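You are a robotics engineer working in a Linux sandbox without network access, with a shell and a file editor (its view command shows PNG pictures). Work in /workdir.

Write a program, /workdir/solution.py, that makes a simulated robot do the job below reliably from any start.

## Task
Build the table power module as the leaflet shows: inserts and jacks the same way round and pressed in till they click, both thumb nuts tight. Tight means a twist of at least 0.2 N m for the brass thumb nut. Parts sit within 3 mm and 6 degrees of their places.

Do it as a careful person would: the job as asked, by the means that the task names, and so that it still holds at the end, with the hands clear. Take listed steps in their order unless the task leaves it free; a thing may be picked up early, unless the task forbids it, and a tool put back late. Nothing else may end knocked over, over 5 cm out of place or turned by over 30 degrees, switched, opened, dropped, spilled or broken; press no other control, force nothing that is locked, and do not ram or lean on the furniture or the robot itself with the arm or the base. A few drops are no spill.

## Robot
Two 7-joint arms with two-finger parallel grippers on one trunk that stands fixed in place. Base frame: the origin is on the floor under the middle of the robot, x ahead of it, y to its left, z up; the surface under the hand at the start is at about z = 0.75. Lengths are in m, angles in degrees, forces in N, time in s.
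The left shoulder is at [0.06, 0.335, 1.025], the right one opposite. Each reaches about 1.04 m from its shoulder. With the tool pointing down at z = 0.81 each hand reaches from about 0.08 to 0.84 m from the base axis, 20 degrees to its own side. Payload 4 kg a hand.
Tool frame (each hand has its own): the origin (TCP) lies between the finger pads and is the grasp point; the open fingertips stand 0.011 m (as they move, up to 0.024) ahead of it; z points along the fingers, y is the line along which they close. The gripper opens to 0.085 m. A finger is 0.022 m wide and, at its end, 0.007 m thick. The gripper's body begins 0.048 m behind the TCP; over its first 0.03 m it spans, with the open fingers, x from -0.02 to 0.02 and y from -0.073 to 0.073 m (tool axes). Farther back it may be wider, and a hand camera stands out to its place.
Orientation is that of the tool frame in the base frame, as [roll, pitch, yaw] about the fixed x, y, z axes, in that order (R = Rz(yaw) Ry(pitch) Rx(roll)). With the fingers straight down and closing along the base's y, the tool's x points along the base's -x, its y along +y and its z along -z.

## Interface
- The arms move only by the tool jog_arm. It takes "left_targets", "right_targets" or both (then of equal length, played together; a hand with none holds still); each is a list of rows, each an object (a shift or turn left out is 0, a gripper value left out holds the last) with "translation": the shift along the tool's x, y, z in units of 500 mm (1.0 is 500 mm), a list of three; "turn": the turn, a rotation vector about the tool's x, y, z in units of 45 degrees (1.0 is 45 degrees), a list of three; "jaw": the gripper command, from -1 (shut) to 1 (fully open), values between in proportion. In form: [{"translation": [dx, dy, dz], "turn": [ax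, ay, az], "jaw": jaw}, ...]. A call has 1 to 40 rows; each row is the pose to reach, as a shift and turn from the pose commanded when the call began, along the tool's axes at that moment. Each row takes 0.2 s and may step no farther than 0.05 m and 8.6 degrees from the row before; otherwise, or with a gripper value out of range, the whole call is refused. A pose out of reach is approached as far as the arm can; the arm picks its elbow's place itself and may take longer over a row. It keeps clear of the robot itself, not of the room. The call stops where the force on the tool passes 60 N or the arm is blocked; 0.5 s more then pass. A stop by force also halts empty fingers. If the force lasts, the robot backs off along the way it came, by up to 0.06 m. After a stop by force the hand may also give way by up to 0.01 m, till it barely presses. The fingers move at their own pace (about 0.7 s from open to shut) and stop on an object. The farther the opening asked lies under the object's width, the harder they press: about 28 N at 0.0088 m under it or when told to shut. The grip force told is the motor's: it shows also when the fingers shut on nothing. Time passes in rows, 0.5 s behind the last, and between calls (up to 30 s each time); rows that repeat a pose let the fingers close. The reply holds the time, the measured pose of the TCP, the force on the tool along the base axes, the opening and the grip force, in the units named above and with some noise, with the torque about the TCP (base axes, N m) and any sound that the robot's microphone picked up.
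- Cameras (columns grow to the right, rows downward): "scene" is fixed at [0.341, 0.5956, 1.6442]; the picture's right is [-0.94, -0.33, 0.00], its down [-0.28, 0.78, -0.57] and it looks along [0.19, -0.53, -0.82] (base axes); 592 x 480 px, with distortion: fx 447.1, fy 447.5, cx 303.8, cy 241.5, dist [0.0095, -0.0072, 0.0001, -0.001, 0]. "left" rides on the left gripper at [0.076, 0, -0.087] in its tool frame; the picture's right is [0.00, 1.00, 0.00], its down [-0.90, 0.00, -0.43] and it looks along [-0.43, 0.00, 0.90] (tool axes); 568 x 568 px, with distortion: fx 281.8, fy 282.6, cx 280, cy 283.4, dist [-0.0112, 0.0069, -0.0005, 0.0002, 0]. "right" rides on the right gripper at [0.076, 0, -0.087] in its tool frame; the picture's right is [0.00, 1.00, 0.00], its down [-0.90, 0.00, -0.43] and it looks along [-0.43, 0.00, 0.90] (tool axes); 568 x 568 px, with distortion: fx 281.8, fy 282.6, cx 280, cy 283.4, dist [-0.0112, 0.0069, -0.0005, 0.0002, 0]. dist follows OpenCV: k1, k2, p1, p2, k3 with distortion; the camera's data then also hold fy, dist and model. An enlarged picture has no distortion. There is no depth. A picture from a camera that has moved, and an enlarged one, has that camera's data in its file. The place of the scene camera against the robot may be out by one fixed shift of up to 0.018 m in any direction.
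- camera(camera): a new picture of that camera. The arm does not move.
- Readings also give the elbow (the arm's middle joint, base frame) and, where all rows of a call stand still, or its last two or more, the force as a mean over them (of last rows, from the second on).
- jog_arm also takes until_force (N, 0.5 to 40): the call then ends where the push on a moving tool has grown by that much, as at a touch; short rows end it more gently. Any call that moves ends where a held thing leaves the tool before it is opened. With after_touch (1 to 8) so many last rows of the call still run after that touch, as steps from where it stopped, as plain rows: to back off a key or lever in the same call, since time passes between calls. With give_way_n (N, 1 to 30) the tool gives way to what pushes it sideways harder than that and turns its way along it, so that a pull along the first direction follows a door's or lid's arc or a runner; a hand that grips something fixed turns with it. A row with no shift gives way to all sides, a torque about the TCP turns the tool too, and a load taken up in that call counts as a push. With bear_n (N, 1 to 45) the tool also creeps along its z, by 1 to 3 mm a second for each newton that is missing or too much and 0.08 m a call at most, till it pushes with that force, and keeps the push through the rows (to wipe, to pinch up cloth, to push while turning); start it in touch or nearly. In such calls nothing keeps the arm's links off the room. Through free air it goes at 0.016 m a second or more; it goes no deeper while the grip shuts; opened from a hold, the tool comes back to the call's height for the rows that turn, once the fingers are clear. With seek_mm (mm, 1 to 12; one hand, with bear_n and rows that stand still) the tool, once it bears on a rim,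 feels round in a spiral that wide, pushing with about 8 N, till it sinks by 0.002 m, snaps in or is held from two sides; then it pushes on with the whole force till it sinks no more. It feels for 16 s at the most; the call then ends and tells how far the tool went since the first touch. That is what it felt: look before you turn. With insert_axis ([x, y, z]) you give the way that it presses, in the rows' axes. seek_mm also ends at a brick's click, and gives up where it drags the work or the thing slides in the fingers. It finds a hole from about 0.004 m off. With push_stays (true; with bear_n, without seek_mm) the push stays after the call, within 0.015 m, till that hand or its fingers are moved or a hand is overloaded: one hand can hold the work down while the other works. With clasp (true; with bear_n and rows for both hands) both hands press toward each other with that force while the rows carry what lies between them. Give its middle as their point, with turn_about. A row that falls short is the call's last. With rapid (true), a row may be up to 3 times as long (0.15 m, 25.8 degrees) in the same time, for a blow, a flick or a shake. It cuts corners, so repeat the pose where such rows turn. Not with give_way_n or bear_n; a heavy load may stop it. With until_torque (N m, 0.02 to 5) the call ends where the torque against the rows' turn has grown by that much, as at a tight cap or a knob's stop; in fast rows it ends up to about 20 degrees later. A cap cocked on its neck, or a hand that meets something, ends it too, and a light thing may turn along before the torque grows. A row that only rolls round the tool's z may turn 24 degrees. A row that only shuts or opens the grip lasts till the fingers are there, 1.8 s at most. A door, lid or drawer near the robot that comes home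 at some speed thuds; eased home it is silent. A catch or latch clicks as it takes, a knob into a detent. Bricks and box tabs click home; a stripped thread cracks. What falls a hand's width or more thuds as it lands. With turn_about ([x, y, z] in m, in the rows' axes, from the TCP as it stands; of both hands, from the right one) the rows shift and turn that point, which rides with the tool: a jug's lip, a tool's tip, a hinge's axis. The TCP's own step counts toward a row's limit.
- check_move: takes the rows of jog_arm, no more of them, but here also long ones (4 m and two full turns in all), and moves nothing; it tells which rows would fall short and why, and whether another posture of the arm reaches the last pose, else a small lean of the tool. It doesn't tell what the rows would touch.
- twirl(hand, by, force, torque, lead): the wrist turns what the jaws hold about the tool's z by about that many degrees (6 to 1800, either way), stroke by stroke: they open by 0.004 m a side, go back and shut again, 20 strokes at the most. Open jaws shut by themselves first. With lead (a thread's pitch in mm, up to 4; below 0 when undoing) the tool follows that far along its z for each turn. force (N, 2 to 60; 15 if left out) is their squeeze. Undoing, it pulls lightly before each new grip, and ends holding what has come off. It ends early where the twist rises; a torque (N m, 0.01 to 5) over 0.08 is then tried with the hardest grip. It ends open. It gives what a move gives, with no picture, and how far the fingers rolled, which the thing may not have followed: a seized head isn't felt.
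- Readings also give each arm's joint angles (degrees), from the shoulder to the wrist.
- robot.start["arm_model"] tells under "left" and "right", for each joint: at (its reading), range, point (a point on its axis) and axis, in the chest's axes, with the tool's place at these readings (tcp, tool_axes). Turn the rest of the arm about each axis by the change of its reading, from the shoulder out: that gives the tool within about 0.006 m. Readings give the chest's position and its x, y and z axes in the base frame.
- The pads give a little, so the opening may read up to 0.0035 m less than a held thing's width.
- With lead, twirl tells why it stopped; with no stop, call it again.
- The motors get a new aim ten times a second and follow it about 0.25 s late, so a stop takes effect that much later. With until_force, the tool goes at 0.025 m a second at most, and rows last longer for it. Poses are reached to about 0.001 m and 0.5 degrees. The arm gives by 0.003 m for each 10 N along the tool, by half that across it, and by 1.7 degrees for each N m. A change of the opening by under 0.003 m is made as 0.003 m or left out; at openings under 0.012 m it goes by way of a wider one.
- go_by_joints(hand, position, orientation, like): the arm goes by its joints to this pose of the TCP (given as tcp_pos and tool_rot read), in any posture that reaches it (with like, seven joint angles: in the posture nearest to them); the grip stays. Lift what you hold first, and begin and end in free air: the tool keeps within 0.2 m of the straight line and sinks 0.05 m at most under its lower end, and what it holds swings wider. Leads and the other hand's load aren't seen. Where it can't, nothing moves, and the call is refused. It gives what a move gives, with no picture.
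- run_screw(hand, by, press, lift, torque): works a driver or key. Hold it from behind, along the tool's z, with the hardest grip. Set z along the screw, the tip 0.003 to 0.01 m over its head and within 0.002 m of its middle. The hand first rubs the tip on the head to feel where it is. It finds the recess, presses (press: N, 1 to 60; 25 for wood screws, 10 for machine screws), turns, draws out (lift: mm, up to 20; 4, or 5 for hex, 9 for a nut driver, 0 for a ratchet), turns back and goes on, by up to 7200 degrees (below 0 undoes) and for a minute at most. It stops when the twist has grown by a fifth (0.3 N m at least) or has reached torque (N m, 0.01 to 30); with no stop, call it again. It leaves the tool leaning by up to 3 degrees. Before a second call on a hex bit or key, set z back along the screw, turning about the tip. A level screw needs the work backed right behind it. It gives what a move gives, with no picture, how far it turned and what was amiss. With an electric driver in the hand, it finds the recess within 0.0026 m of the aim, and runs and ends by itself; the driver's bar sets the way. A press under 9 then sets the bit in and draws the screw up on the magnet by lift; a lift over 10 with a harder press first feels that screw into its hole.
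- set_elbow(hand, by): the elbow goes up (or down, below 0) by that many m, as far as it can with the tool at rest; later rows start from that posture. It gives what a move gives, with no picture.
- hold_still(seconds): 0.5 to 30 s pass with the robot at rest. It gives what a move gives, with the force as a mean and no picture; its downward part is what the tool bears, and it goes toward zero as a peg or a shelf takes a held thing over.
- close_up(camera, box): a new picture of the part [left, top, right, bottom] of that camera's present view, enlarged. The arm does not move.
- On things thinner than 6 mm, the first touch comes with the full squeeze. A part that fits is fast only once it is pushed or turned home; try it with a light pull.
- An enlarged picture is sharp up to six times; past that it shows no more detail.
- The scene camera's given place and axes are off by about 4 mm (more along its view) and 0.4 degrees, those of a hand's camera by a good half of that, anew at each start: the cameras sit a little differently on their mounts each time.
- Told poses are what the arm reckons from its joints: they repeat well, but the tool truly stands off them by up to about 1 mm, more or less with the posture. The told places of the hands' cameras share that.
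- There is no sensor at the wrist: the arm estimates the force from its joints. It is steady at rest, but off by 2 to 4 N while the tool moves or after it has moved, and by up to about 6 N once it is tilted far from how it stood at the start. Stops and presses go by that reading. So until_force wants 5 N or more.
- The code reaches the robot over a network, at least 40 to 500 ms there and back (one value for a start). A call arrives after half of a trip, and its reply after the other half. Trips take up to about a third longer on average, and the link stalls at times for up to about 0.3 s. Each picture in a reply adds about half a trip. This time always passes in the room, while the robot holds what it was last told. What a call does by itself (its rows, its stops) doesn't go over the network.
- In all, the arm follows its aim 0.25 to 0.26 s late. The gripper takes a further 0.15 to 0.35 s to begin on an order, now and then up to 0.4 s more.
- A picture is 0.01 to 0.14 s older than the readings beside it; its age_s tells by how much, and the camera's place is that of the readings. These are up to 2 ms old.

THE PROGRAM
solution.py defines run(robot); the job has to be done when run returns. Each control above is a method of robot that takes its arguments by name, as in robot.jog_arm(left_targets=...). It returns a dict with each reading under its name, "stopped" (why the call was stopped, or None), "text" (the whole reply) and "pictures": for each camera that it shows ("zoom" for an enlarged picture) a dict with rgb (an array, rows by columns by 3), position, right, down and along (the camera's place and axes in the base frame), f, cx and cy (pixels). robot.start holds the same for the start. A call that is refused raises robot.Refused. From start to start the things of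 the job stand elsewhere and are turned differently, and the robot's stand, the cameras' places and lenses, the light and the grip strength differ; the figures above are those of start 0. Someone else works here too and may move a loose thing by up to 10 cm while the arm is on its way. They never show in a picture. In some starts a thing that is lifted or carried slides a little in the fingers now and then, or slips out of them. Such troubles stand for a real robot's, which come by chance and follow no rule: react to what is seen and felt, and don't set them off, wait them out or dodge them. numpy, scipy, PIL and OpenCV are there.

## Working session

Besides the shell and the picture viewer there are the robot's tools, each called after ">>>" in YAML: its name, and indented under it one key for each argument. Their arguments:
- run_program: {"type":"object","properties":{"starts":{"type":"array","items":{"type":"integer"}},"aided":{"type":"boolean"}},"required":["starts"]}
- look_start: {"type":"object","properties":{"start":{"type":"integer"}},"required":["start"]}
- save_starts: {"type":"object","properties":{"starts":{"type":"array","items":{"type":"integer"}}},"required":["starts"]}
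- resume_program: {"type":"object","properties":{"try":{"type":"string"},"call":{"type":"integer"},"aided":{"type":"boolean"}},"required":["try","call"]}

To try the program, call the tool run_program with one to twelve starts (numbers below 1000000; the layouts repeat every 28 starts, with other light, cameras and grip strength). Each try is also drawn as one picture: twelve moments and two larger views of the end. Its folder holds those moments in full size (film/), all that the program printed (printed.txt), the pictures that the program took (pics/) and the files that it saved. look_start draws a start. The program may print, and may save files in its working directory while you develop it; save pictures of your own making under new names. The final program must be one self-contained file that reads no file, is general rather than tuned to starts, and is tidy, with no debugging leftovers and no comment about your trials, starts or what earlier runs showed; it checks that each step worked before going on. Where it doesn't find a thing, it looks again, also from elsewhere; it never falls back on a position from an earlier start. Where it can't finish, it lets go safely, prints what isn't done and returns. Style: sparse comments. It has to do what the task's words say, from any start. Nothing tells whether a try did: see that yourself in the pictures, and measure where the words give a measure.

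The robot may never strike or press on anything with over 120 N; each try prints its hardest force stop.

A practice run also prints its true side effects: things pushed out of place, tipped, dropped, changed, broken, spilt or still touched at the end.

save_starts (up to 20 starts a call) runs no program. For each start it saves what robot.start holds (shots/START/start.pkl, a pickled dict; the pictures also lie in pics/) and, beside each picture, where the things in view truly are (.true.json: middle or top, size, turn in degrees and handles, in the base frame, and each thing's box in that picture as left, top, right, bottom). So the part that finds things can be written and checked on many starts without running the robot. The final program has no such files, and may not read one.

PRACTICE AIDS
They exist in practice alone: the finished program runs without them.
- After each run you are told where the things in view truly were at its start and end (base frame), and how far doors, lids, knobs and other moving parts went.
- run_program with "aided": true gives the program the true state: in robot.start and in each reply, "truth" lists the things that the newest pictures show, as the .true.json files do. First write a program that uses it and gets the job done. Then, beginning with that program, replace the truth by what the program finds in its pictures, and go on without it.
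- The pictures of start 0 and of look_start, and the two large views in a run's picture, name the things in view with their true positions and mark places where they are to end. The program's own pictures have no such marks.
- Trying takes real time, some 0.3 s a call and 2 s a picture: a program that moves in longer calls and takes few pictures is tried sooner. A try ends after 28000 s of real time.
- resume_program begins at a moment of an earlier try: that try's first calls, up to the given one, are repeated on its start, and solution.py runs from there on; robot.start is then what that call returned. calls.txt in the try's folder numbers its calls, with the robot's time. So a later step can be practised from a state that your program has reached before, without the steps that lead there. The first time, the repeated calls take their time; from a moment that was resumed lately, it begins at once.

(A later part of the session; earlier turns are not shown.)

```bash
cd /workdir && sed -n 600,1210p solution.py
```

```text
        greens = tints[distance < distance.min() + 0.12]
    return np.median(greens, 0)


def colour_share(tint, colour):
    """From 0 to 1, how surely a chroma, taken against that of the board, has the colour."""
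    red, blue = tint[..., 0], tint[..., 1]
    margin = {'red': lambda: np.minimum(red - 0.62, blue + 0.4),
              'blue': lambda: blue - 0.4,
              'yellow': lambda: np.minimum(-0.45 - blue, red + 0.12),
              'green': lambda: np.minimum(-0.2 - red - 0.4 * blue, np.minimum(-0.02 - red, 0.1 - blue)),
              'grey': lambda: 2 * np.minimum(np.minimum(blue - 0.1, 0.42 - blue), np.minimum(red - 0.08, 0.5 - red))}
    return np.clip(0.5 + margin[colour]() / 0.25, 0, 1).astype(np.float32)


class View:
    """A picture from a hand's camera, with the boxes that hide things in it."""

    def __init__(self, picture, tool, opening, mount, board):
        self.picture, self.board = picture, board
        self.rgb = np.asarray(picture['rgb'], np.float32)
        axes = np.stack([picture['right'], picture['down'], picture['along']], 1)
        self.told = pose(picture['position'], Rotation.from_matrix(axes).as_matrix())
        self.camera = self.told @ mount
        self.hand = (finger_boxes(opening) + PALM).grown(1.5 * MM).moved(tool)

    @property
    def eye(self):
        return self.camera[:3, 3]

    def pixels(self, points):
        p = self.picture
        local = (points - self.eye) @ self.camera[:3, :3]
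        x, y = np.moveaxis(np.clip(local[..., :2] / np.maximum(local[..., 2:], 1e-4), -2, 2), -1, 0)
        if p.get('dist') is not None:
            k1, k2, p1, p2, k3 = p['dist']
            r = x * x + y * y
            radial = 1 + r * (k1 + r * (k2 + r * k3))
            x, y = (x * radial + 2 * p1 * x * y + p2 * (r + 2 * x * x),
                    y * radial + 2 * p2 * x * y + p1 * (r + 2 * y * y))
        return np.stack([p['cx'] + p['f'] * x, p['cy'] + p.get('fy', p['f']) * y], -1) - 0.5

    def grain(self, point):
        """The size of a pixel at that point."""
        return max((point - self.eye) @ self.camera[:3, 2], 0.02) / self.picture['f']

    def inside(self, points):
        uv = self.pixels(points)
        return np.all((uv > 4) & (uv < np.array(self.rgb.shape[1::-1]) - 5), -1)

    def shows(self, points, boxes=Boxes()):
        seen = self.inside(points)
        seen[seen] = ~(self.hand + boxes).hide(points[seen], self.eye)
        return seen

    def sample(self, image, points):
        uv = self.pixels(points).astype(np.float32)
        return cv2.remap(image, uv, None, cv2.INTER_LINEAR, borderMode=cv2.BORDER_REPLICATE)

    def onto(self, points, height):
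        """Where the sight lines through the points meet a level plane."""
        return self.eye + (points - self.eye) * (height - self.eye[2]) / (points[..., 2:] - self.eye[2])

    @functools.lru_cache(7)
    def share(self, colour):
        return colour_share(chroma(cv2.GaussianBlur(self.rgb, (0, 0), 1.0)) - self.board, colour)

    def image(self, colour):
        """The picture, for a strongly coloured part with that colour as a fourth channel."""
        return self.rgb if colour == 'grey' else np.dstack([self.rgb, self.share(colour)])

    @functools.lru_cache(7)
    def gradient(self, colour, blur):
        across, down = gradients(self.image(colour), blur)
        return across, down, noise_level(across, down)


def gradients(image, blur):
    smooth = cv2.GaussianBlur(image, (0, 0), blur)
    level = 2 * np.sqrt(cv2.GaussianBlur(smooth, (0, 0), 3 * blur + 1) + 6)
    level[..., 3:] = 0.12
    return [cv2.Sobel(smooth, -1, *order, scale=blur / 8) / level for order in ((1, 0), (0, 1))]


def noise_level(across, down):
    return max(2.5 * float(np.median(np.sqrt(np.sum(across[::3, ::3] ** 2 + down[::3, ::3] ** 2, -1)))), 0.03)


def find_edges(view, shape, T, reach, boxes=Boxes()):
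    """For each visible edge point of the shape, the sideways offset and clearness of the best edge within reach."""
    points, across, sign, group, weight = shape.edges(T, view.eye)
    seen = view.shows(points, boxes)
    points, across, sign, group, weight = (v[seen] for v in (points, across, sign, group, weight))
    if len(points) < 8:
        return None
    grain = view.grain(points.mean(0))
    reach = max(reach, 1.6 * grain)
    blur = max([b for b in (1.5, 3) if b * grain < reach / 3.5], default=0.9)
    step = max(0.6 * blur * grain, reach / 20)
    offsets = step * np.arange(-np.ceil(reach / step) - 1, np.ceil(reach / step) + 1.5)
    samples = points[:, None] + offsets[:, None] * across[:, None]
    gx, gy, noise = view.gradient(shape.colour, blur)
    gx, gy = view.sample(gx, samples), view.sample(gy, samples)
    tangent = unit(view.pixels(points + 1e-4 * np.cross(across, unit(points - view.eye))) - view.pixels(points))
    tx, ty = tangent.T[:, :, None, None]
    normal = tangent[:, ::-1] * [-1, 1]
    flip = np.sign(dot(normal, view.pixels(points + 1e-4 * across) - view.pixels(points)))
    over, along = tx * gy - ty * gx, tx * gx + ty * gy
    strength = np.linalg.norm(over, axis=-1)
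    clear = np.maximum(strength - 1.5 * np.linalg.norm(along, axis=-1), 0)
    clear = clear ** 2 / (clear ** 2 + noise ** 2) * (over[..., :3].sum(-1) * (sign * flip)[:, None] >= 0)
    peak = (strength[:, 1:-1] >= strength[:, :-2]) & (strength[:, 1:-1] > strength[:, 2:])
    merit = peak * clear[:, 1:-1] * (strength[:, 1:-1] + 1e-6) ** 0.25 * np.exp(-(offsets[1:-1] / reach) ** 2)
    rows, best = np.arange(len(points)), merit.argmax(1) + 1
    before, top, after = (strength[rows, best + i] for i in (-1, 0, 1))
    offset = offsets[best] + step * np.clip(0.5 * (after - before) / (2 * top - before - after + 1e-9), -0.5, 0.5)
    return dict(points=points, across=across, group=group, weight=weight, offset=offset, reach=reach, grain=grain,
                clear=clear[rows, best] * (merit.max(1) > 0))


def motion_rows(edges, origin, axes):
    """How the edge points move sideways for each shift along and turn about the axes."""
    return np.hstack([edges['across'] @ axes, np.cross(edges['points'] - origin, edges['across']) @ axes * np.pi / 180])


def solve_robustly(rows, offset, weight, scale, stiffness, so_far):
    change = np.zeros(rows.shape[1])
    for shrink in (1.0, 0.6, 0.4, 0.3):
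        trust = weight / (1 + ((offset - rows @ change) / (scale * shrink)) ** 2) ** 2 / (0.5 * MM) ** 2
        change = np.linalg.solve(rows.T @ (rows * trust[:, None]) + np.diag(stiffness),
                                 rows.T @ (trust * offset) - stiffness * so_far)
    return change


class Fit:
    """A pose with the share of body and mark edges that were found there, and the evidence in all."""

    def __init__(self, shape, T, views, boxes=Boxes()):
        self.shape, self.pose = shape, T
        hits, seen = np.zeros(2), np.zeros(2)
        for view in views:
            edges = find_edges(view, shape, T, 0.7 * MM, boxes)
            if edges is not None:
                hit = edges['clear'] * np.exp(-(edges['offset'] / max(0.55 * MM, 1.1 * edges['grain'])) ** 4)
                group = edges['group'].astype(int)
                hits += np.bincount(group, edges['weight'] * hit, 2)
                seen += np.bincount(group, edges['weight'], 2)
        self.seen = seen * shape.spacing
        self.body, self.mark = hits / np.maximum(seen, 1)
        self.surplus = (hits - 0.4 * seen) * shape.spacing
        self.evidence = self.surplus.sum()


def refine(shape, T, views, spread=FREE, axes=np.eye(3), reaches=(3, 2, 1.3, 0.8, 0.6), boxes=Boxes()):
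    """Fits the pose to the edges in the views; spread is how far it may stray along and about the axes."""
    total = np.zeros(6)
    for reach in reaches:
        found = [e for e in (find_edges(v, shape, T, reach * MM, boxes) for v in views) if e is not None]
        if not found:
            break
        change = solve_robustly(np.vstack([motion_rows(e, T[:3, 3], axes) for e in found]),
                                np.concatenate([e['offset'] for e in found]),
                                np.concatenate([e['weight'] * e['clear'] for e in found]),
                                np.concatenate([e['reach'] + 0 * e['offset'] for e in found]),
                                1 / np.square(spread), total)
        total += change
        T = shifted(turned(T, turn(axes @ change[3:], 1)), axes @ change[:3])
    return Fit(shape, T, views, boxes)


def find_mount(views, channel, board):
    """How the camera sits on its mount and where the channel is, from views taken from several sides."""
    mount, total = np.eye(4), np.zeros(12)
    poses = [channel, board]
    stiffness = 1 / np.square([0.003] * 3 + [0.3] * 3 + [0.01, 0.01, 2] * 2)
    for reach in (6, 4, 2.5, 1.5, 1, 0.7, 0.6):
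        rows, offset, weight, scale = [], [], [], []
        for view, (i, shape) in itertools.product(views, enumerate((CHANNEL, BOARD))):
            view.camera = view.told @ mount
            edges = find_edges(view, shape, poses[i], reach * MM)
            if edges is not None:
                part = np.zeros((len(edges['offset']), 12))
                part[:, :6] = -motion_rows(edges, view.eye, view.camera[:3, :3])
                part[:, 6 + 3 * i:9 + 3 * i] = motion_rows(edges, poses[i][:3, 3], np.eye(3))[:, [0, 1, 5]]
                rows.append(part)
                offset.append(edges['offset'])
                weight.append(edges['weight'] * edges['clear'] * min(1, 0.5 * MM / edges['grain']) * (1 - 0.7 * i))
                scale.append(edges['reach'] + 0 * edges['offset'])
        change = solve_robustly(np.vstack(rows), *map(np.concatenate, (offset, weight, scale)), stiffness, total)
        total += change
        mount = mount @ pose(change[:3]) @ turn(change[3:6], 1)
        poses = [shifted(turned(T, turn(Z, yaw)), [x, y, 0]) for T, (x, y, yaw) in zip(poses, change[6:].reshape(2, 3))]
    for view in views:
        view.camera = view.told @ mount
    return mount, poses[0]


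# ---------------------------------------------------------------- finding things

QUARTERS = [turn(Z, 90 * i) for i in range(4)]
FACES_UP = [np.eye(4), turn(X, 90), turn(Y, 90)]
FILLING = np.array(list(itertools.product((-0.75, -0.25, 0.25, 0.75), repeat=3)))
FRAME_PLAY = (0.02, 0.02, 0.004, 2, 4, 30)


def grid(centre, half, cell):
    steps = cell * np.arange(-half, half)
    return centre + steps[:, None, None] * X + steps[None, :, None] * Y


def flattened(view, image, points, cell):
    """The image as it falls on a level grid of points."""
    ratio = cell / view.grain(points.mean((0, 1)))
    return view.sample(cv2.GaussianBlur(image, (0, 0), min(0.4 * ratio, 4)) if ratio > 1.2 else image, points)


def edge_field(view, shape, centre, half, cell, boxes):
    """On a level grid, how clearly an edge passes, with twice its direction as the phase."""
    points = grid(centre, 2 * half, cell / 2)
    gx, gy = gradients(flattened(view, view.image(shape.colour), points, cell / 2), 1.2)
    seen = view.shows(points[::2, ::2], boxes)
    noise = noise_level(gx[::2, ::2][seen][None], gy[::2, ::2][seen][None]) if seen.any() else 1.0
    if shape is NUT:
        noise = 0.6  # brass mirrors its surroundings: go by the outline of its colour
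    power = np.sum(gx * gx + gy * gy, -1) + (2 * noise) ** 2
    real, imaginary = (cv2.GaussianBlur(v / power, (0, 0), 1.5)[::2, ::2]
                       for v in (np.sum(gy * gy - gx * gx, -1), np.sum(2 * gx * gy, -1)))
    return ((real + 1j * imaginary) * seen).astype(np.complex64)


def search(view, shape, poses, centre, radius, cell, boxes):
    """The poses, each shifted level by up to radius to where its edges match best; the best match first."""
    half = fft.next_fast_len(int((radius + 1.3 * np.linalg.norm(shape.half)) / cell) + 2)
    field = fft.fft2(edge_field(view, shape, centre, half, cell, boxes))
    steps = np.arange(-int(radius / cell), int(radius / cell) + 1)
    allowed = np.hypot(steps[:, None], steps) * cell <= radius
    matches = []
    for T in poses:
        points, across, _, _, weight = shape.edges(T, view.eye)
        flat = view.onto(points, centre[2])
        along = view.onto(points + 1e-4 * np.cross(across, unit(points - view.eye)), centre[2]) - flat
        cells = np.round((flat - centre)[:, :2] / cell).astype(int) + half
        template = np.zeros(field.shape, np.complex64)
        np.add.at(template, tuple(cells.T % (2 * half)), -weight * np.exp(2j * np.arctan2(along[:, 1], along[:, 0])))
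        score = fft.ifft2(field * np.conj(fft.fft2(template))).real[np.ix_(steps, steps)] * allowed
        i, j = np.unravel_index(score.argmax(), score.shape)
        moved = view.onto(view.onto(T[:3, 3], centre[2]) + cell * np.array([steps[i], steps[j], 0]), T[2, 3])
        matches.append((score[i, j] - 0.15 * weight.sum(), pose(moved, T[:3, :3])))
    return [T for _, T in sorted(matches, key=lambda m: -m[0])]


def attitudes(shape, stage):
    """Ways that a part may lie: first flat on a face, then leaning a little, then anyhow."""
    if shape is NUT:
        rings = ((0, 90, 180), (18, 36, 54, 72), (108, 126, 144, 162))[stage]
        return [turn(Z, yaw) @ turn(Y, tilt) for tilt in rings
                for yaw in np.linspace(0, 360, 1 + int(22 * np.sin(np.radians(tilt))), endpoint=False)]
    if stage == 2:
        return [pose(axes=R) for R in Rotation.random(900, random_state=0).as_matrix()]
    faces, span = (FACES_UP, 180) if shape in JACKS else (FACES_UP[:2], 360)
    leans = [turn(turn(Z, a)[:3, 0], 22 if shape in JACKS else 15) for a in range(0, 360, 60)] if stage else [np.eye(4)]
    return [lean @ turn(Z, yaw) @ face for lean in leans for face in faces for yaw in range(0, span, 10)]


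def look_alikes(shape, T):
    """Poses in which the part has about the same outline."""
    if shape in (NUT, FRAME):
        return [T, T @ turn(X, 180)] if shape is NUT else [T]
    return [T @ flip @ quarter for flip in (np.eye(4), turn(X, 180)) for quarter in QUARTERS]


def tilt(T):
    """By how much the nearest face is out of level."""
    return np.degrees(np.arccos(min(np.abs(T[2, :3]).max(), 1)))


def levelled(shape, T):
    up = T[2, :3]
    if shape is NUT:
        normal = np.sign(up[2]) * Z if abs(up[2]) > 0.7 else unit(up * [1, 1, 0])
    else:
        normal = np.sign(up) * (np.abs(up) == np.abs(up).max())
    return turned(T, swing(T[:3, :3] @ normal, Z))


def best(fits):
    return max(fits, key=lambda f: f.evidence)


def rested(fit, views, boxes):
    """A picture tells distance poorly: move the part along the line of sight until it rests on something."""
    shape, T, eye = fit.shape, fit.pose, views[-1].eye

    def lowered(T):
        for _ in range(3):
            gap = boxes.gaps_below(apply(T, shape.skin)).min()
            T = pose(eye + (T[:3, 3] - eye) * (1 + gap / (eye[2] - T[2, 3])), T[:3, :3])
        return T

    options = [(0.7 * fit.evidence, fit)]
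    for start, spread in ((levelled(shape, T), LEVEL), (T, (0.02, 0.02, 1e-6, 30, 30, 30))):
< truncated lines 302-315 >
...est resting pose near T, whichever way round the part is."""
    T = refine(shape, T, views, boxes=boxes).pose
    fits = [refine(shape, V, views, reaches=(1.3, 0.8, 0.6), boxes=boxes) for V in look_alikes(shape, T)]
    fit = best(rested(f, views, boxes) for f in sorted(fits, key=lambda f: -f.evidence)[:2])
    return best(Fit(shape, V, views, boxes) for V in look_alikes(shape, fit.pose))


def locate(shapes, view, point, boxes, radius, possible):
    """Searches the view round the point for any of the parts; the possible fits, which may be poor ones."""
    boxes, fits = boxes.near(point, 0.14), []
    beneath = np.array([view.onto(point, height) for height in (BOARD_TOP + 0.012, BOARD_TOP + 0.065)]) * (1, 1, 0) + Z
    floors = 1 - boxes.gaps_below(beneath)
    floors = floors if floors[1] > floors[0] + 0.02 else floors[:1]
    for stage in range(3):
        for shape, floor in itertools.product(shapes, floors):
            centre = view.onto(point, floor + 1.6 * shape.half.min())
            poses = [pose(view.onto(centre, floor + np.abs(A[2, :3]) @ shape.half), A[:3, :3])
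                     for A in attitudes(shape, stage)]
            matches = search(view, shape, poses, centre, radius, (1.1 if shape in INSERTS else 0.8) * MM, boxes)
            rough = (refine(shape, T, [view], reaches=(3, 2, 1.3, 0.8), boxes=boxes) for T in matches[:30])
            rough = list(itertools.islice(filter(possible, rough), 6))
            if rough:
                fits += filter(possible, [polish(shape, best(rough).pose, [view], boxes)])
        if fits and best(fits).body > 0.8 and (best(fits).seen[MARK] < 10 or best(fits).mark > 0.7):
            break
    return fits


def cover(view, shape, T, boxes):
    """How much of the part's visible outline is filled with its colour; None where little of it shows."""
    points = apply(shape.boxes.moved(T).poses, FILLING * shape.boxes.halves[:, None]).reshape(-1, 3)
    seen = view.shows(points, boxes)
    return float(view.sample(view.share(shape.colour), points[seen][None]).mean()) if seen.mean() > 0.5 else None


def patches(view, shape, points, allowed, cell, boxes):
    """Points of a grid on the table in front of which there is an unexplained patch of the part's colour."""
    size = int(round(1.7 * shape.half.min() / cell)) | 1
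    share = flattened(view, view.share(shape.colour), points, cell) * allowed
    coloured = share > 0.1
    share[coloured] *= view.shows(points[coloured], boxes)
    density, found = cv2.blur(share, (size, size)), []
    while density.max() > 0.5:
        wide = cv2.GaussianBlur(np.maximum(density - 0.3, 0), (0, 0), size / 3) * (density > 0.5)
        point = points[np.unravel_index(wide.argmax(), wide.shape)]
        found.append(point)
        density[np.linalg.norm(points - point, axis=-1) < 2 * shape.half.max()] = 0
    return found


def find_board(views):
    """The pose of the green board, or None if the views do not show the whole of it."""
    cell = 4 * MM
    points = grid(np.array([0.6, 0, BOARD_TOP]), 190, cell)
    green = np.zeros(points.shape[:2], bool)
    for view in views:
        tint = flattened(view, chroma(cv2.GaussianBlur(view.rgb, (0, 0), 1.5)) - view.board, points, cell)
        green |= view.shows(points) & (np.hypot(tint[..., 0], 0.6 * tint[..., 1]) < 0.13)
    green = cv2.morphologyEx(green.astype(np.uint8), cv2.MORPH_OPEN, np.ones((3, 3)))
    green = cv2.morphologyEx(green, cv2.MORPH_CLOSE, np.ones((9, 9)))
    count, labels, stats, _ = cv2.connectedComponentsWithStats(green)
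    if count < 2:
        return None
    area = points[labels == 1 + stats[1:, cv2.CC_STAT_AREA].argmax()]
    (x, y), size, yaw = cv2.minAreaRect(area[:, :2].astype(np.float32))
    if np.abs(np.sort(size) - 2 * BOARD.half[:2]).max() > 0.03:
        return None
    T = pose((x, y, TABLE + BOARD.half[2])) @ turn(Z, wrap(2 * (yaw + 90 * (size[0] > size[1]))) / 2)
    return refine(BOARD, T, views, LEVEL, reaches=(15, 10, 6, 4)).pose


def find_frame(view, centre, boxes):
    """The best fit of the frame, on the board or on the module, anywhere within reach of the centre."""
    starts = []
    for height in (BOARD_TOP, BOARD_TOP + 0.025, BOARD_TOP + 0.05):
        middle = np.array([centre[0], centre[1], height + FRAME.half[2]])
        poses = [pose(middle) @ turn(Z, yaw) for yaw in np.arange(-90, 90, 2.0)]
        starts += search(view, FRAME, poses, middle + FRAME.half[2] * Z, 0.33, 4 * MM, boxes)[:3]
        fit = best(refine(FRAME, T, [view], FRAME_PLAY, T[:3, :3], (8, 5, 3, 2, 1.3), boxes) for T in starts)
        if fit.body > 0.8:
            break
    return fit


# ---------------------------------------------------------------- what is where

CERTAIN = 26


class Part:
    """A loose part, with a score for each kind and way round that has its outline."""

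    def __init__(self, guesses, looks=0):
        self.guesses, self.looks = sorted(guesses, key=lambda g: -g[0]), looks
        score, self.shape, self.pose = self.guesses[0]
        self.sure = len(guesses) == 1 or score - self.guesses[1][0] > CERTAIN

    @classmethod
    def seen(cls, fit, view, boxes, earlier=None):
        guesses = []
        for shape in INSERTS if fit.shape in INSERTS else [fit.shape]:
            for T in [fit.pose] if shape in (NUT, FRAME) else look_alikes(shape, fit.pose):
                body, marks = Fit(shape, T, [view], boxes).surplus
                # Glare can wipe out a print, so marks that are not seen count for little.
                score = max(marks, -20) + 4 * (shape is fit.shape) if shape in INSERTS else max(3 * marks, -20) + body
                if earlier:
                    score += earlier.belief(shape, T) + (apart(T, earlier.pose)[1] < 30)
                elif shape in INSERTS:
                    score += 12 * T[2, 2]
                guesses.append((score, shape, T))
        return cls(guesses, earlier.looks + 1 if earlier else 0)

    def belief(self, shape, T=None):
        """By how much that kind, and that way round, falls behind the best guess."""
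        scores = [score for score, other, V in self.guesses if other is shape and (T is None or apart(T, V)[1] < 30)]
        return max([-45] + [score - self.guesses[0][0] for score in scores])

    @property
    def doubtful(self):
        """Whether more has to be seen before it is worth taking; of a jack, the end with the port is enough."""
        if self.shape in JACKS:
            return max(self.belief(self.shape, self.pose @ turn(axis, 180)) for axis in (X, Y)) > -12
        return not self.sure

    def moved(self, by):
        return Part([(score, shape, by @ T) for score, shape, T in self.guesses])

    @property
    def position(self):
        return self.pose[:3, 3]

    @property
    def boxes(self):
        return self.shape.boxes.moved(self.pose)


BOARD_PLACE = pose((-0.010, 0, -0.042))
LEAFLET = block((20, 0, 153), (40, 420, 306)).moved(pose((0.165, 0, -0.004)) @ turn(Y, 30))


class Scene:
    """The board with the module as far as it is built, the leaflet behind it, and the loose parts."""

    def __init__(self, channel):
        self.channel, self.module, self.built, self.loose = channel, CHANNEL, [], []

    @property
    def board(self):
        return self.channel @ BOARD_PLACE

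    @property
    def front(self):
        """The board's pose with x pointing away from the robot."""
        return self.board @ turn(Z, 180 * (self.channel[0, 0] < 0))

    def things(self, but=None):
        return sum((part.boxes for part in self.loose if part is not but), Boxes())

    def solids(self, but=None):
        return self.module.boxes.moved(self.channel) + BOARD.boxes.moved(self.board) + self.things(but)

    def obstacles(self, but=None):
        table = Boxes(pose((0.6, 0, TABLE - 0.5)), (1, 1, 0.5))
        return self.solids(but) + self.things(but).grown(2 * MM) + LEAFLET.moved(self.front).grown(8 * MM) + table

    def explained(self, shape):
        """What hides the table or accounts for a patch of that part's colour."""
        built = sum((other.boxes.moved(place) for other, place in self.built if other.colour == shape.colour), Boxes())
        module = self.module.boxes if shape.colour == 'grey' else built
        return (module.moved(self.channel) + self.things()).grown(4 * MM) + LEAFLET.moved(self.front).grown(5 * MM)

    def add(self, shape, place):
        self.built.append((shape, place))
        self.module = self.module.joined(shape, place[:3, 3])

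    def taken(self, shape, point):
        """Whether a part of that size that is already known has its middle about there."""
        fitted = [apply(self.channel, place[:3, 3]) for other, place in self.built if np.all(other.half == shape.half)]
        return any(np.linalg.norm(point - middle) < 0.015 for middle in fitted) \
            or len(self.things().near(point, 3 * MM).poses) > 0

    def on_module(self):
        return [part for part in self.loose
                if np.all(np.abs(apply(inverse(self.channel), part.position))[:2] < (0.04, 0.19))]

    def rests(self, but):
        """Free places on the table in front of the board, where both arms reach."""
        places = [apply(self.front, np.array([-BOARD.half[0] - ahead, 0, 0])) * X + (0, y, TABLE)
                  for ahead in (0.06, 0.11) for y in (0, 0.07, -0.07, 0.14, -0.14)]
        return [place for place in places if not len(self.things(but).near(place, 0.065).poses)][:5]


# ---------------------------------------------------------------- grasps

LIFT = 0.045


def hand_boxes(opening):
    return finger_boxes(opening) + (PALM + CAMERA).grown(3 * MM)


def lowest(poses, points):
    return (poses[..., 2, :3] @ points.T).min(-1) + poses[..., 2, 3]


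def grasps(shape, T):
    """Tool poses in the part's frame, the widths that they grip, and the cost of how little of it the pads cover."""
    up, found = T[2, :3], []
    if shape is NUT:
        closings = [turn(Z, angle)[:3, :3] @ unit(np.cross(Z, up + 0.02 * X)) for angle in range(0, 360, 15)]
    else:
        closings = [X, -X] if shape is FRAME else [X, -X, Y, -Y, Z, -Z]
    shifts = {FRAME: (0, 25, -25, 50, -50), NUT: (0, 5, -5, 9, -9)}.get(shape, (0, 4, -4) if shape in JACKS else (0,))
    offsets = np.array(list(itertools.product(shifts, range(-13 if shape in INSERTS else -6, 6)))) * MM
    steps = np.linspace(-1, 1, 15)
    for y in closings:
        if abs(y @ up) > 0.62:
            continue
        a = -Z if abs(y[2]) < 0.5 else X
        b = np.cross(y, a)
        if shape is NUT:
            width, enough, face = 2 * shape.half[0], 0.9, (2.7 + 4.7 * steps[:, None]) * MM * Z
        else:
            sides = np.minimum([np.abs(a) @ shape.half, np.abs(b) @ shape.half], 0.065)
            face = (steps[:, None, None] * sides[0] * a + steps[:, None] * sides[1] * b).reshape(-1, 3)
            width, enough = 2 * np.abs(y) @ shape.half, 0.13 if shape in INSERTS else 0.45 if shape in JACKS else 0.08
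        for pitch in range(0, 360, 5):
            z = turn(y, pitch)[:3, :3] @ a
            if z @ up > -0.4:
                continue
            x = np.cross(y, z)
            across, along = face @ x - offsets[:, :1], face @ z - offsets[:, 1:]
            under_pad = np.clip((0.0105 - np.abs(across)) / 0.003, 0, 1) * np.clip(-along / 0.003, 0, 1)
            covered = under_pad.mean(1) / enough
            for (shift, depth), share in zip(offsets[covered > 0.55], covered[covered > 0.55]):
                G = pose(shift * x + (depth - tip_ahead(width)) * z, np.stack([x, y, z], 1))
                found.append((G, width, 3 * max(1 - share, 0) - 20 * depth + 20 * abs(shift)))
    return [np.array(column) for column in zip(*found)] or [np.empty(0)] * 3


def upwards(tool):
    """The steepest direction in which the open fingers slide past what is between them."""
    return unit(Z - tool[2, 1] * tool[:3, 1])


def is_free(tool, width, opening, obstacles, own=Boxes()):
    """Whether the hand can come down to the pose and close there."""
    sweep, obstacles = 0.08 * upwards(tool), obstacles.near(tool[:3, 3], 0.42)
    return (finger_boxes(width).moved(tool).clearance(obstacles.near(tool[:3, 3], 0.1)) > 1.2 * MM
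            and hand_boxes(opening).moved(tool).clearance(obstacles + own, sweep) > 1.2 * MM)


Plan = collections.namedtuple('Plan', 'cost arm part grasp width opening target final')


def moves(scene, arms, part, targets, final, replaced=None):
    """Ways to take the part to one of the target poses, all of one attitude; the cheapest first."""
    shape, obstacles = part.shape, scene.obstacles(replaced or part)
    G, width, cost = grasps(shape, part.pose)
    if not len(G):
        return
    pick, keep = part.pose @ G, np.ones(len(G), bool)
    for T in (part.pose, targets[0]):
        floor = lowest(T, shape.skin)
        keep &= lowest(T @ G, finger_boxes(width.min()).corners()) > floor - (MM if tilt(T) > 2 else -MM)
        keep &= lowest(T @ G, (PALM + CAMERA).corners()) > floor + 0.025
    if final or shape is FRAME:
        lean = between(G[:, :3, 2], -Z)
        keep &= (lean < 16) & ((np.abs(G[:, 0, 1]) > 0.99) | (shape is NUT))
        cost = cost + lean / (2 if shape is NUT else 6)
    cost = cost + sum((between((T @ G)[:, :3, 2], -Z) / 45) ** 2 for T in (part.pose, targets[0]))
    options = []
    for arm in arms:
        own = cost + arm.strain(pick) + arm.strain(pose(LIFT * Z) @ pick) + arm.detour(pick)
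        order = [i for i in np.argsort(own) if keep[i] and np.isfinite(own[i])][:600]
        put = targets[None] @ G[order][:, None]
        total = own[order, None] + arm.strain(put) + arm.strain(pose(LIFT * Z) @ put)
        roll = np.abs(arm.joints(put)[0][..., 6] - arm.joints(pick[order])[0][:, 6:])
        total += roll / (100 if shape is FRAME else 400)
        total += 0.02 * np.arange(len(targets)) / 12
        options += [(total[k, j] + extra, arm, order[k], j, slack) for k, j in np.argwhere(np.isfinite(total))
                    for slack, extra in ((0.013, 0), (0.007, 1))]
    reachable = functools.cache(lambda i, slack: is_free(pick[i], width[i], width[i] + slack, obstacles, part.boxes))
    placeable = functools.cache(lambda i, j: is_free(targets[j] @ G[i], width[i], width[i] + 0.008, obstacles))
    for total, arm, i, j, slack in sorted(options, key=lambda o: o[0]):
        if reachable(i, slack) and placeable(i, j):
            yield Plan(total, arm, part, G[i], width[i], width[i] + slack, targets[j], final)


def rest_poses(scene, part, face):
    """Poses on the free places with that side up."""
    attitude = swing(face, Z) if face[2] > -0.5 else turn(X, 180)
    yaws = (0, 180) if part.shape is FRAME else range(0, 360, 30)
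    height = -lowest(attitude, part.shape.skin)
    poses = [pose(place + height * Z) @ turn(Z, yaw) @ attitude for place in scene.rests(part) for yaw in yaws]
    others = scene.things(part)
    return np.array([T for T in poses if part.shape.boxes.moved(T).clearance(others) > 0.02])
```

```bash
cd /workdir && sed -n 1210,1560p solution.py
```

```text
    return np.array([T for T in poses if part.shape.boxes.moved(T).clearance(others) > 0.02])


def hub_up(part):
    return part.shape is NUT and part.pose[2, 2] < -0.5


def next_move(scene, arms, part, goals, regrasps=2, replaced=None):
    """The first move of the shortest way to a goal (without goals: to any rest in front of the board)."""
    shape, up = part.shape, part.pose[2, :3]
    if goals is not None and part.sure and up[2] > (0.998 if shape is NUT or shape in JACKS else 0.9):
        plan = next(moves(scene, arms, part, goals, True, replaced), None)
        if plan:
            return plan
    if hub_up(part):
        targets = rest_poses(scene, part, -Z)
        return next(moves(scene, arms, part, targets, False), None) if len(targets) else None
    sides = [unit(up * [1, 1, 0] + 1e-3 * X)] if shape is NUT else [] if shape is FRAME else [X, -X, Y, -Y]
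    for count, faces in enumerate(([Z], sorted(sides, key=lambda face: -face @ up))[:regrasps]):
        for face in faces:
            targets, failed = rest_poses(scene, replaced or part, face), set()
            for plan in moves(scene, arms, part, targets, False, replaced) if len(targets) else ():
                if plan.target.tobytes() not in failed:
                    moved = Part([(0, shape, plan.target)])
                    if goals is None or next_move(scene, arms, moved, goals, count, replaced or part):
                        return plan._replace(cost=plan.cost + 10 * (count + 1))
                    failed.add(plan.target.tobytes())
                    if len(failed) > 12:
                        break
    return None


# ---------------------------------------------------------------- looking

COLOURS = ('red', 'blue', 'yellow', 'green', 'grey')
MODULE_PLAY = (0.02, 0.02, 3e-4, 0.01, 0.01, 2)
LOOKOUTS = ((-0.06, 0.23), (-0.02, 0.04), (-0.24, 0.12), (-0.08, 0.42))


class Lost(Trouble):
    """The module is not where it was."""


class Missing(Trouble):
    """A part was not seen from anywhere."""


def facing_down(position, yaw=180, lean=0):
    return pose(position) @ turn(Y, -lean) @ turn(Z, yaw) @ DOWN


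def convincing(fit, view, boxes, expected=False):
    """Whether a fit shows a part; less is asked where one was seen before, and glare may hide its colour."""
    if fit.shape is FRAME:
        return fit.body > (0.55 if expected else 0.7) and fit.evidence > 150
    share = cover(view, fit.shape, fit.pose, boxes) or 0
    if fit.shape in INSERTS:
        marked = fit.mark > 0.7 and fit.evidence > 80
        enough = 0.5 if expected or marked else 0.68 if fit.evidence > 55 else 0.76
        return fit.evidence > 35 and fit.body > enough and (marked or share > 0.3)
    sharp = fit.body > 0.7 and fit.evidence > (25 if expected else 42)
    return (sharp and (expected or share > 0.12)) or (share > 0.5 and fit.evidence > (12 if expected else 22))


def vanished(part, view, boxes):
    """Whether the view shows the part's place, but neither its colour nor its outline there."""
    share = cover(view, part.shape, part.pose, boxes)
    return share is not None and share < 0.3 and refine(part.shape, part.pose, [view], LEVEL, boxes=boxes).body < 0.5


def possible(fit, view, scene, module):
    """Whether the fit is not of a known part, and hides none of the edges of the module that the view shows."""
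    rest = Fit(scene.module, module.pose, [view], fit.shape.boxes.moved(fit.pose).grown(-1.5 * MM))
    return rest.evidence > module.evidence - 20 and not scene.taken(fit.shape, fit.pose[:3, 3])


def countersunk(T, views):
    """Whether the frame shows the wide mouths that its holes have on the underside."""
    return Fit(FRAME, T @ turn(Y, 180), views).mark > 0.5


class Watcher:
    """The link to the robot, and what its cameras tell about the scene."""

    def __init__(self, robot):
        self.robot, self.state = robot, robot.start
        self.arms = [Arm(self, 'left'), Arm(self, 'right')]
        self.scene, self.steps, self.clicks, self.pops = None, list(STEPS), 0, 0
        self.dismissed, self.searched, self.overturned = [], False, False

    def call(self, control, **arguments):
        try:
            reply = getattr(self.robot, control)(**arguments)
        except self.robot.Refused as refusal:
            raise Trouble(f'{control} was refused: {refusal}') from None
        sounds = ' '.join(line for line in reply['text'].splitlines() if line.startswith('heard'))
        self.clicks, self.pops = self.clicks + sounds.count('snap'), self.pops + sounds.count('pop')
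        return reply

    def act(self, control, **arguments):
        self.state = self.call(control, **arguments)
        return self.state

    def park(self, arm):
        if not arm.parked:
            arm.go(facing_down((0.36, 0.56 * arm.side, 1.0), 180 + 30 * arm.side))
            arm.parked = True

    def make_way(self, arm):
        for other in self.arms:
            if other is not arm and other.load is None:
                self.park(other)

    def picture(self, arm):
        picture = self.call('camera', camera=arm.name)['pictures'][arm.name]
        return View(picture, arm.pose, arm.opening, arm.mount, arm.board_tint)

    def close_up(self, arm, view, point, size):
        """An enlarged picture of about that width round the point."""
        limits = np.array(view.rgb.shape[1::-1])
        slant = np.linalg.norm(point - view.eye) / (view.grain(point) * view.picture['f'])
        half = int(np.clip(size / 2 / view.grain(point) * slant, 47, limits.min() // 2 - 1))
        middle = np.clip(view.pixels(point), half, limits - half).astype(int)
        reply = self.call('close_up', camera=arm.name, box=[*(middle - half).tolist(), *(middle + half).tolist()])
        return View(reply['pictures']['zoom'], arm.pose, arm.opening, arm.mount, arm.board_tint)

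    def find_channel(self):
        """Both cameras look down on the table; returns the channel's pose and their views."""
        for x, y in ((0.56, 0.05), (0.46, 0.0), (0.60, -0.08), (0.58, 0.16)):
            for arm in self.arms:
                arm.by_joints(arm.leaned(facing_down((x, y + 0.25 * arm.side, 1.12), lean=9)))
            views = [self.picture(arm) for arm in self.arms]
            for arm, view in zip(self.arms, views):
                arm.board_tint = view.board = board_chroma(view.rgb)
            board = find_board(views)
            if board is not None:
                module = self.scene.module if self.scene else CHANNEL
                fit = best(refine(module, T @ inverse(BOARD_PLACE), views, LEVEL, reaches=(8, 5, 3, 2))
                           for T in (board, board @ turn(Z, 180)))
                if fit.body > 0.3:
                    return fit.pose, views
        raise Trouble('the board with the channel was not found')

    def calibrate(self, arm, first_view):
        scene, views = self.scene, [first_view]
        middle = scene.channel[:3, 3]
        for yaw in (180 + 90 * arm.side, 180, 180 - 90 * arm.side):
            arm.travel(arm.leaned(facing_down(middle + (-0.04 * (yaw == 180), 0.06 * arm.side, 0.134), yaw)))
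            views.append(self.picture(arm))
            views.append(self.close_up(arm, views[-1], middle + 0.12 * arm.side * Y, 0.16))
        arm.mount, scene.channel = find_mount(views, scene.channel, scene.board)

    def register(self, views, boxes):
        """Where the module stands as these views show it."""
        scene, boxes = self.scene, boxes + self.scene.things()

        def fitted(shift, *reaches):
            return refine(scene.module, shifted(scene.channel, shift * MM * Y), views, MODULE_PLAY,
                          reaches=(*reaches, 3, 2, 1.3, 0.8, 0.6), boxes=boxes)

        fit = fitted(0, 4)
        if fit.body < 0.55 or fit.mark < 0.5:
            fit = best([fit] + [fitted(shift, 12, 8, 5) for shift in range(-30, 31, 10)])
        if fit.body < 0.42:
            raise Lost('the channel was not seen where it was')
        scene.channel = levelled(CHANNEL, shifted(fit.pose, Z * (scene.channel[2, 3] - fit.pose[2, 3])))
        return fit.pose

    def wanted(self, colour):
        """The small parts of that colour that are still to be fitted."""
        return [shape for shape, _ in self.steps if shape.colour == colour and shape is not FRAME]

    def examine(self, arm, view, colour, point, earlier=None, radius=0.022):
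        """Looks closely at a place and notes the part that is there, if any."""
        scene, shapes = self.scene, list(dict.fromkeys(self.wanted(colour) + ([earlier.shape] if earlier else [])))
        boxes = scene.solids()
        close = self.close_up(arm, view, point, 2 * radius + (0.05 if shapes[0] in INSERTS else 0.02))
        module = refine(scene.module, scene.channel, [close], MODULE_PLAY, reaches=(5, 3, 2, 1.3, 0.8, 0.6))
        test = functools.partial(possible, view=close, scene=scene, module=module)
        fits = locate(shapes, close, point, boxes, radius, test)
        if earlier:
            fits += filter(test, [polish(earlier.shape, earlier.pose, [close], boxes.near(point, 0.14))])
        if not fits:
            return None
        fit = best(fits)
        same = earlier and np.linalg.norm(earlier.position - fit.pose[:3, 3]) < 0.015
        if not convincing(fit, close, boxes, same):
            return None
        scene.loose.append(Part.seen(fit, close, boxes, earlier if same else None))
        return scene.loose[-1]

    def examine_frame(self, arm, view, earlier=None):
        scene = self.scene
        boxes = scene.solids().grown(MM)
        for expected in (True, False) if earlier else (False,):
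            T = earlier.pose if expected else find_frame(view, scene.channel[:3, 3], boxes).pose
            fit = rested(refine(FRAME, T, [view], FRAME_PLAY, T[:3, :3], boxes=boxes), [view], scene.solids())
            if convincing(fit, view, boxes, expected):
                if not expected:
                    ends = [self.close_up(arm, view, apply(fit.pose, y * MM * Y), 0.1) for y in (STUD, -STUD)]
                    self.overturned = countersunk(refine(FRAME, fit.pose, ends, LEVEL, boxes=boxes).pose, ends)
                scene.loose.append(Part([(0, FRAME, fit.pose)], earlier.looks + 1 if expected else 0))
                return scene.loose[-1]
        return None

    def observe(self, arm, view, focus=None, margin=0.12):
        """Brings the loose parts up to date from the view; returns the focus as it is now seen."""
        scene = self.scene
        around, reach = (focus.position, 0.17) if focus else (view.eye, 0.5)
        for part in list(scene.loose):
            if part is focus or vanished(part, view, scene.solids(part)):
                scene.loose.remove(part)
        if focus and focus.shape is FRAME:
            focus = self.examine_frame(arm, view, focus)
        elif focus:
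            focus = self.examine(arm, view, focus.shape.colour, focus.position, focus)
        if reach > 0.3 and self.lacking(FRAME):
            self.examine_frame(arm, view)
        cell = 3 * MM
        points = grid(around * (1, 1, 0) + TABLE * Z, int(reach / cell), cell)
        near = np.all(np.abs(apply(inverse(scene.board), points))[..., :2] < BOARD.half[:2] + margin, -1)
        for colour in filter(self.wanted, COLOURS):
            shape = self.wanted(colour)[0]
            for point in patches(view, shape, points, near, cell, scene.explained(shape)):
                point = view.onto(point, BOARD_TOP + shape.half.min())
                known = scene.things().grown(4 * MM).hide(point[None], view.eye)[0]
                tried = any(other == colour and np.linalg.norm(point - p) < 0.025 for other, p in self.dismissed)
                if not (known or tried or self.examine(arm, view, colour, point)):
                    self.dismissed.append((colour, point))
        return focus

    def look_out(self, arm, x, y, margin=0.12):
        place = self.scene.board[:3, 3] * (1, 1, 0) + (x, y * arm.side, 1.12)
        arm.travel(arm.leaned(facing_down(place, lean=9)), OPEN)
        view, self.dismissed = self.picture(arm), []
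        self.observe(arm, view, margin=margin)
        return view

    def candidates(self, shape):
        """The loose parts that are of that kind or, failing those, may be."""
        return [part for part in self.scene.loose if part.shape is shape] \
            or [part for part in self.scene.loose if part.belief(shape) >= -CERTAIN]

    def lacking(self, shape):
        """Whether fewer parts of that size are known than are still to be fitted."""
        return sum(np.all(part.shape.half == shape.half) for part in self.scene.loose) \
            < sum(np.all(other.half == shape.half) for other, _ in self.steps)

    def find(self, shape):
        """The candidates for a step; looks round, ever more widely, while a part is missing."""
        arms = sorted(self.arms, key=lambda arm: arm.parked)
        for (x, y), arm in itertools.product(LOOKOUTS, arms):
            if self.candidates(shape) and (self.searched or not self.lacking(shape)):
                break
            view = self.look_out(arm, x, y, 0.12 if (x, y) in LOOKOUTS[:2] else 0.25)
            if shape in INSERTS and self.wanted('grey') and (x, y) == LOOKOUTS[1]:
                # A grey insert that lies on the channel does not stand out by its colour.
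                for along in (0, 0.05, 0.1, 0.15):
                    point = self.scene.channel[:3, 3] + (0, (along + 0.02) * arm.side, 0.02)
                    if self.lacking(shape):
                        self.examine(arm, view, 'grey', point, radius=0.04)
        self.searched = True
        if not self.candidates(shape):
            raise Missing(f'the {shape.name} was not found')
        return self.candidates(shape)

    def other_view(self, part):
        """An arm and a pose from which to see the part's face, with the camera far from where it is now."""
        options, obstacles = [], self.scene.obstacles()
        for arm, yaw, back in itertools.product(self.arms, range(45, 316, 45), (0, 0.06, 0.12)):
            T = arm.leaned(facing_down(part.position + (-back, 0, 0.14), yaw) @ pose(0.03 * X))
            if np.isfinite(arm.strain(T)) and hand_boxes(OPEN).moved(T).clearance(obstacles) > 0.01:
                away = min(np.linalg.norm((T - arm.pose)[:3, 0]), 1.5) * (not arm.parked)
                facing = part.pose[:3, 2] @ unit(apply(T, EYE) - part.position)
                options.append((away + 8 * facing - between(T[:3, 2], -Z) / 20 - arm.strain(T) - 30 * back, arm, T))
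        if not options:
            raise Trouble(f'the {part.shape.name} is out of reach')
        return max(options, key=lambda o: o[0])[1:]


# ---------------------------------------------------------------- the job

STROKE, LEAD, FREE_STROKES = 180, 0.5 * MM, 12
TIGHT, NUT_OPEN = 0.27, 0.036
MEETING = np.array([0.55, 0, 1.0])


def feed(shape):
    """Heights over its place at which a part meets the rim, has surely passed it, and comes to rest unpressed."""
    return {FRAME: (0.028, 0.008, 0), NUT: (0.016, 0.011, 0.006)}.get(
        shape, (0.026, 0.014, 0.002) if shape in INSERTS else (0.016, 0.008, 0.002))


def row(roll=0.0, sink=0.0, opening=None):
    """A row that rolls the tool about its axis and moves it along that."""
    jaw = {} if opening is None else {'jaw': 2 * opening / OPEN - 1}
    return {'turn': [0, 0, roll / 45], 'translation': [0, 0, sink / 0.5], **jaw}


class Job(Watcher):
    offered = False

    def choose(self, shape, goals):
        """The part to deal with next and the best move for it, if there is one."""
        scene, parts = self.scene, self.find(shape)
        stray = next(iter(scene.on_module()), None)
        if stray:
            return stray, next_move(scene, self.arms, stray, goals if stray in parts else None)
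        plans = [plan for plan in (next_move(scene, self.arms, part, goals) for part in parts) if plan]
        if not plans and parts[0].looks:
            others = sorted(scene.loose, key=lambda part: part.boxes.clearance(parts[0].boxes))
            others = [part for part in others if part not in parts and part.boxes.clearance(parts[0].boxes) < 0.06]
            plans = itertools.islice(filter(None, (next_move(scene, self.arms, part, None) for part in others)), 1)
        plan = min(plans, key=lambda plan: plan.cost, default=None)
        return plan.part if plan else parts[0], plan

    def approach(self, shape, goals):
        """Brings a hand over a part and returns a plan that was made from a close look at it."""
        fresh = None
        for _ in range(9):
            part, plan = self.choose(shape, goals)
            if plan and not (part.doubtful and part.looks == 1):
                arm, tool = plan.arm, part.pose @ plan.grasp
                hover = arm.leaned(shifted(tool, 0.10 * upwards(tool)))
                there = np.all(np.array(apart(arm.pose, hover)) < (0.03, 25))
                if part is fresh and (there or part.looks > 3):
                    if not there:
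                        arm.travel(hover, plan.opening)
                    return plan
            else:
                arm, hover = self.other_view(part)
            arm.travel(hover, max(0.05, plan.opening) if plan else OPEN)
            fresh = self.observe(arm, self.picture(arm), part)
        raise Trouble(f'no way was found to take the {shape.name}')

    def take(self, plan):
        arm, part = plan.arm, plan.part
        tool = part.pose @ plan.grasp
        way = upwards(tool)
        arm.move([shifted(tool, (LIFT + 0.01) * way)], plan.opening)
        self.scene.loose.remove(part)
        if not arm.creep([shifted(tool, LIFT * way), tool]):
            raise Trouble(f'the fingers met something beside the {part.shape.name}')
        tool = arm.pose
        arm.grip(0)
        if not -0.004 < arm.opening - plan.width < 0.003:
            self.let_go(arm, 0.012)
            raise Trouble(f'the {part.shape.name} was missed')
        held = inverse(plan.grasp)
        held[[0, 2], 3] = (inverse(tool) @ part.pose)[[0, 2], 3]
        arm.load, arm.width = Part([(0, part.shape, held)]), arm.opening
```

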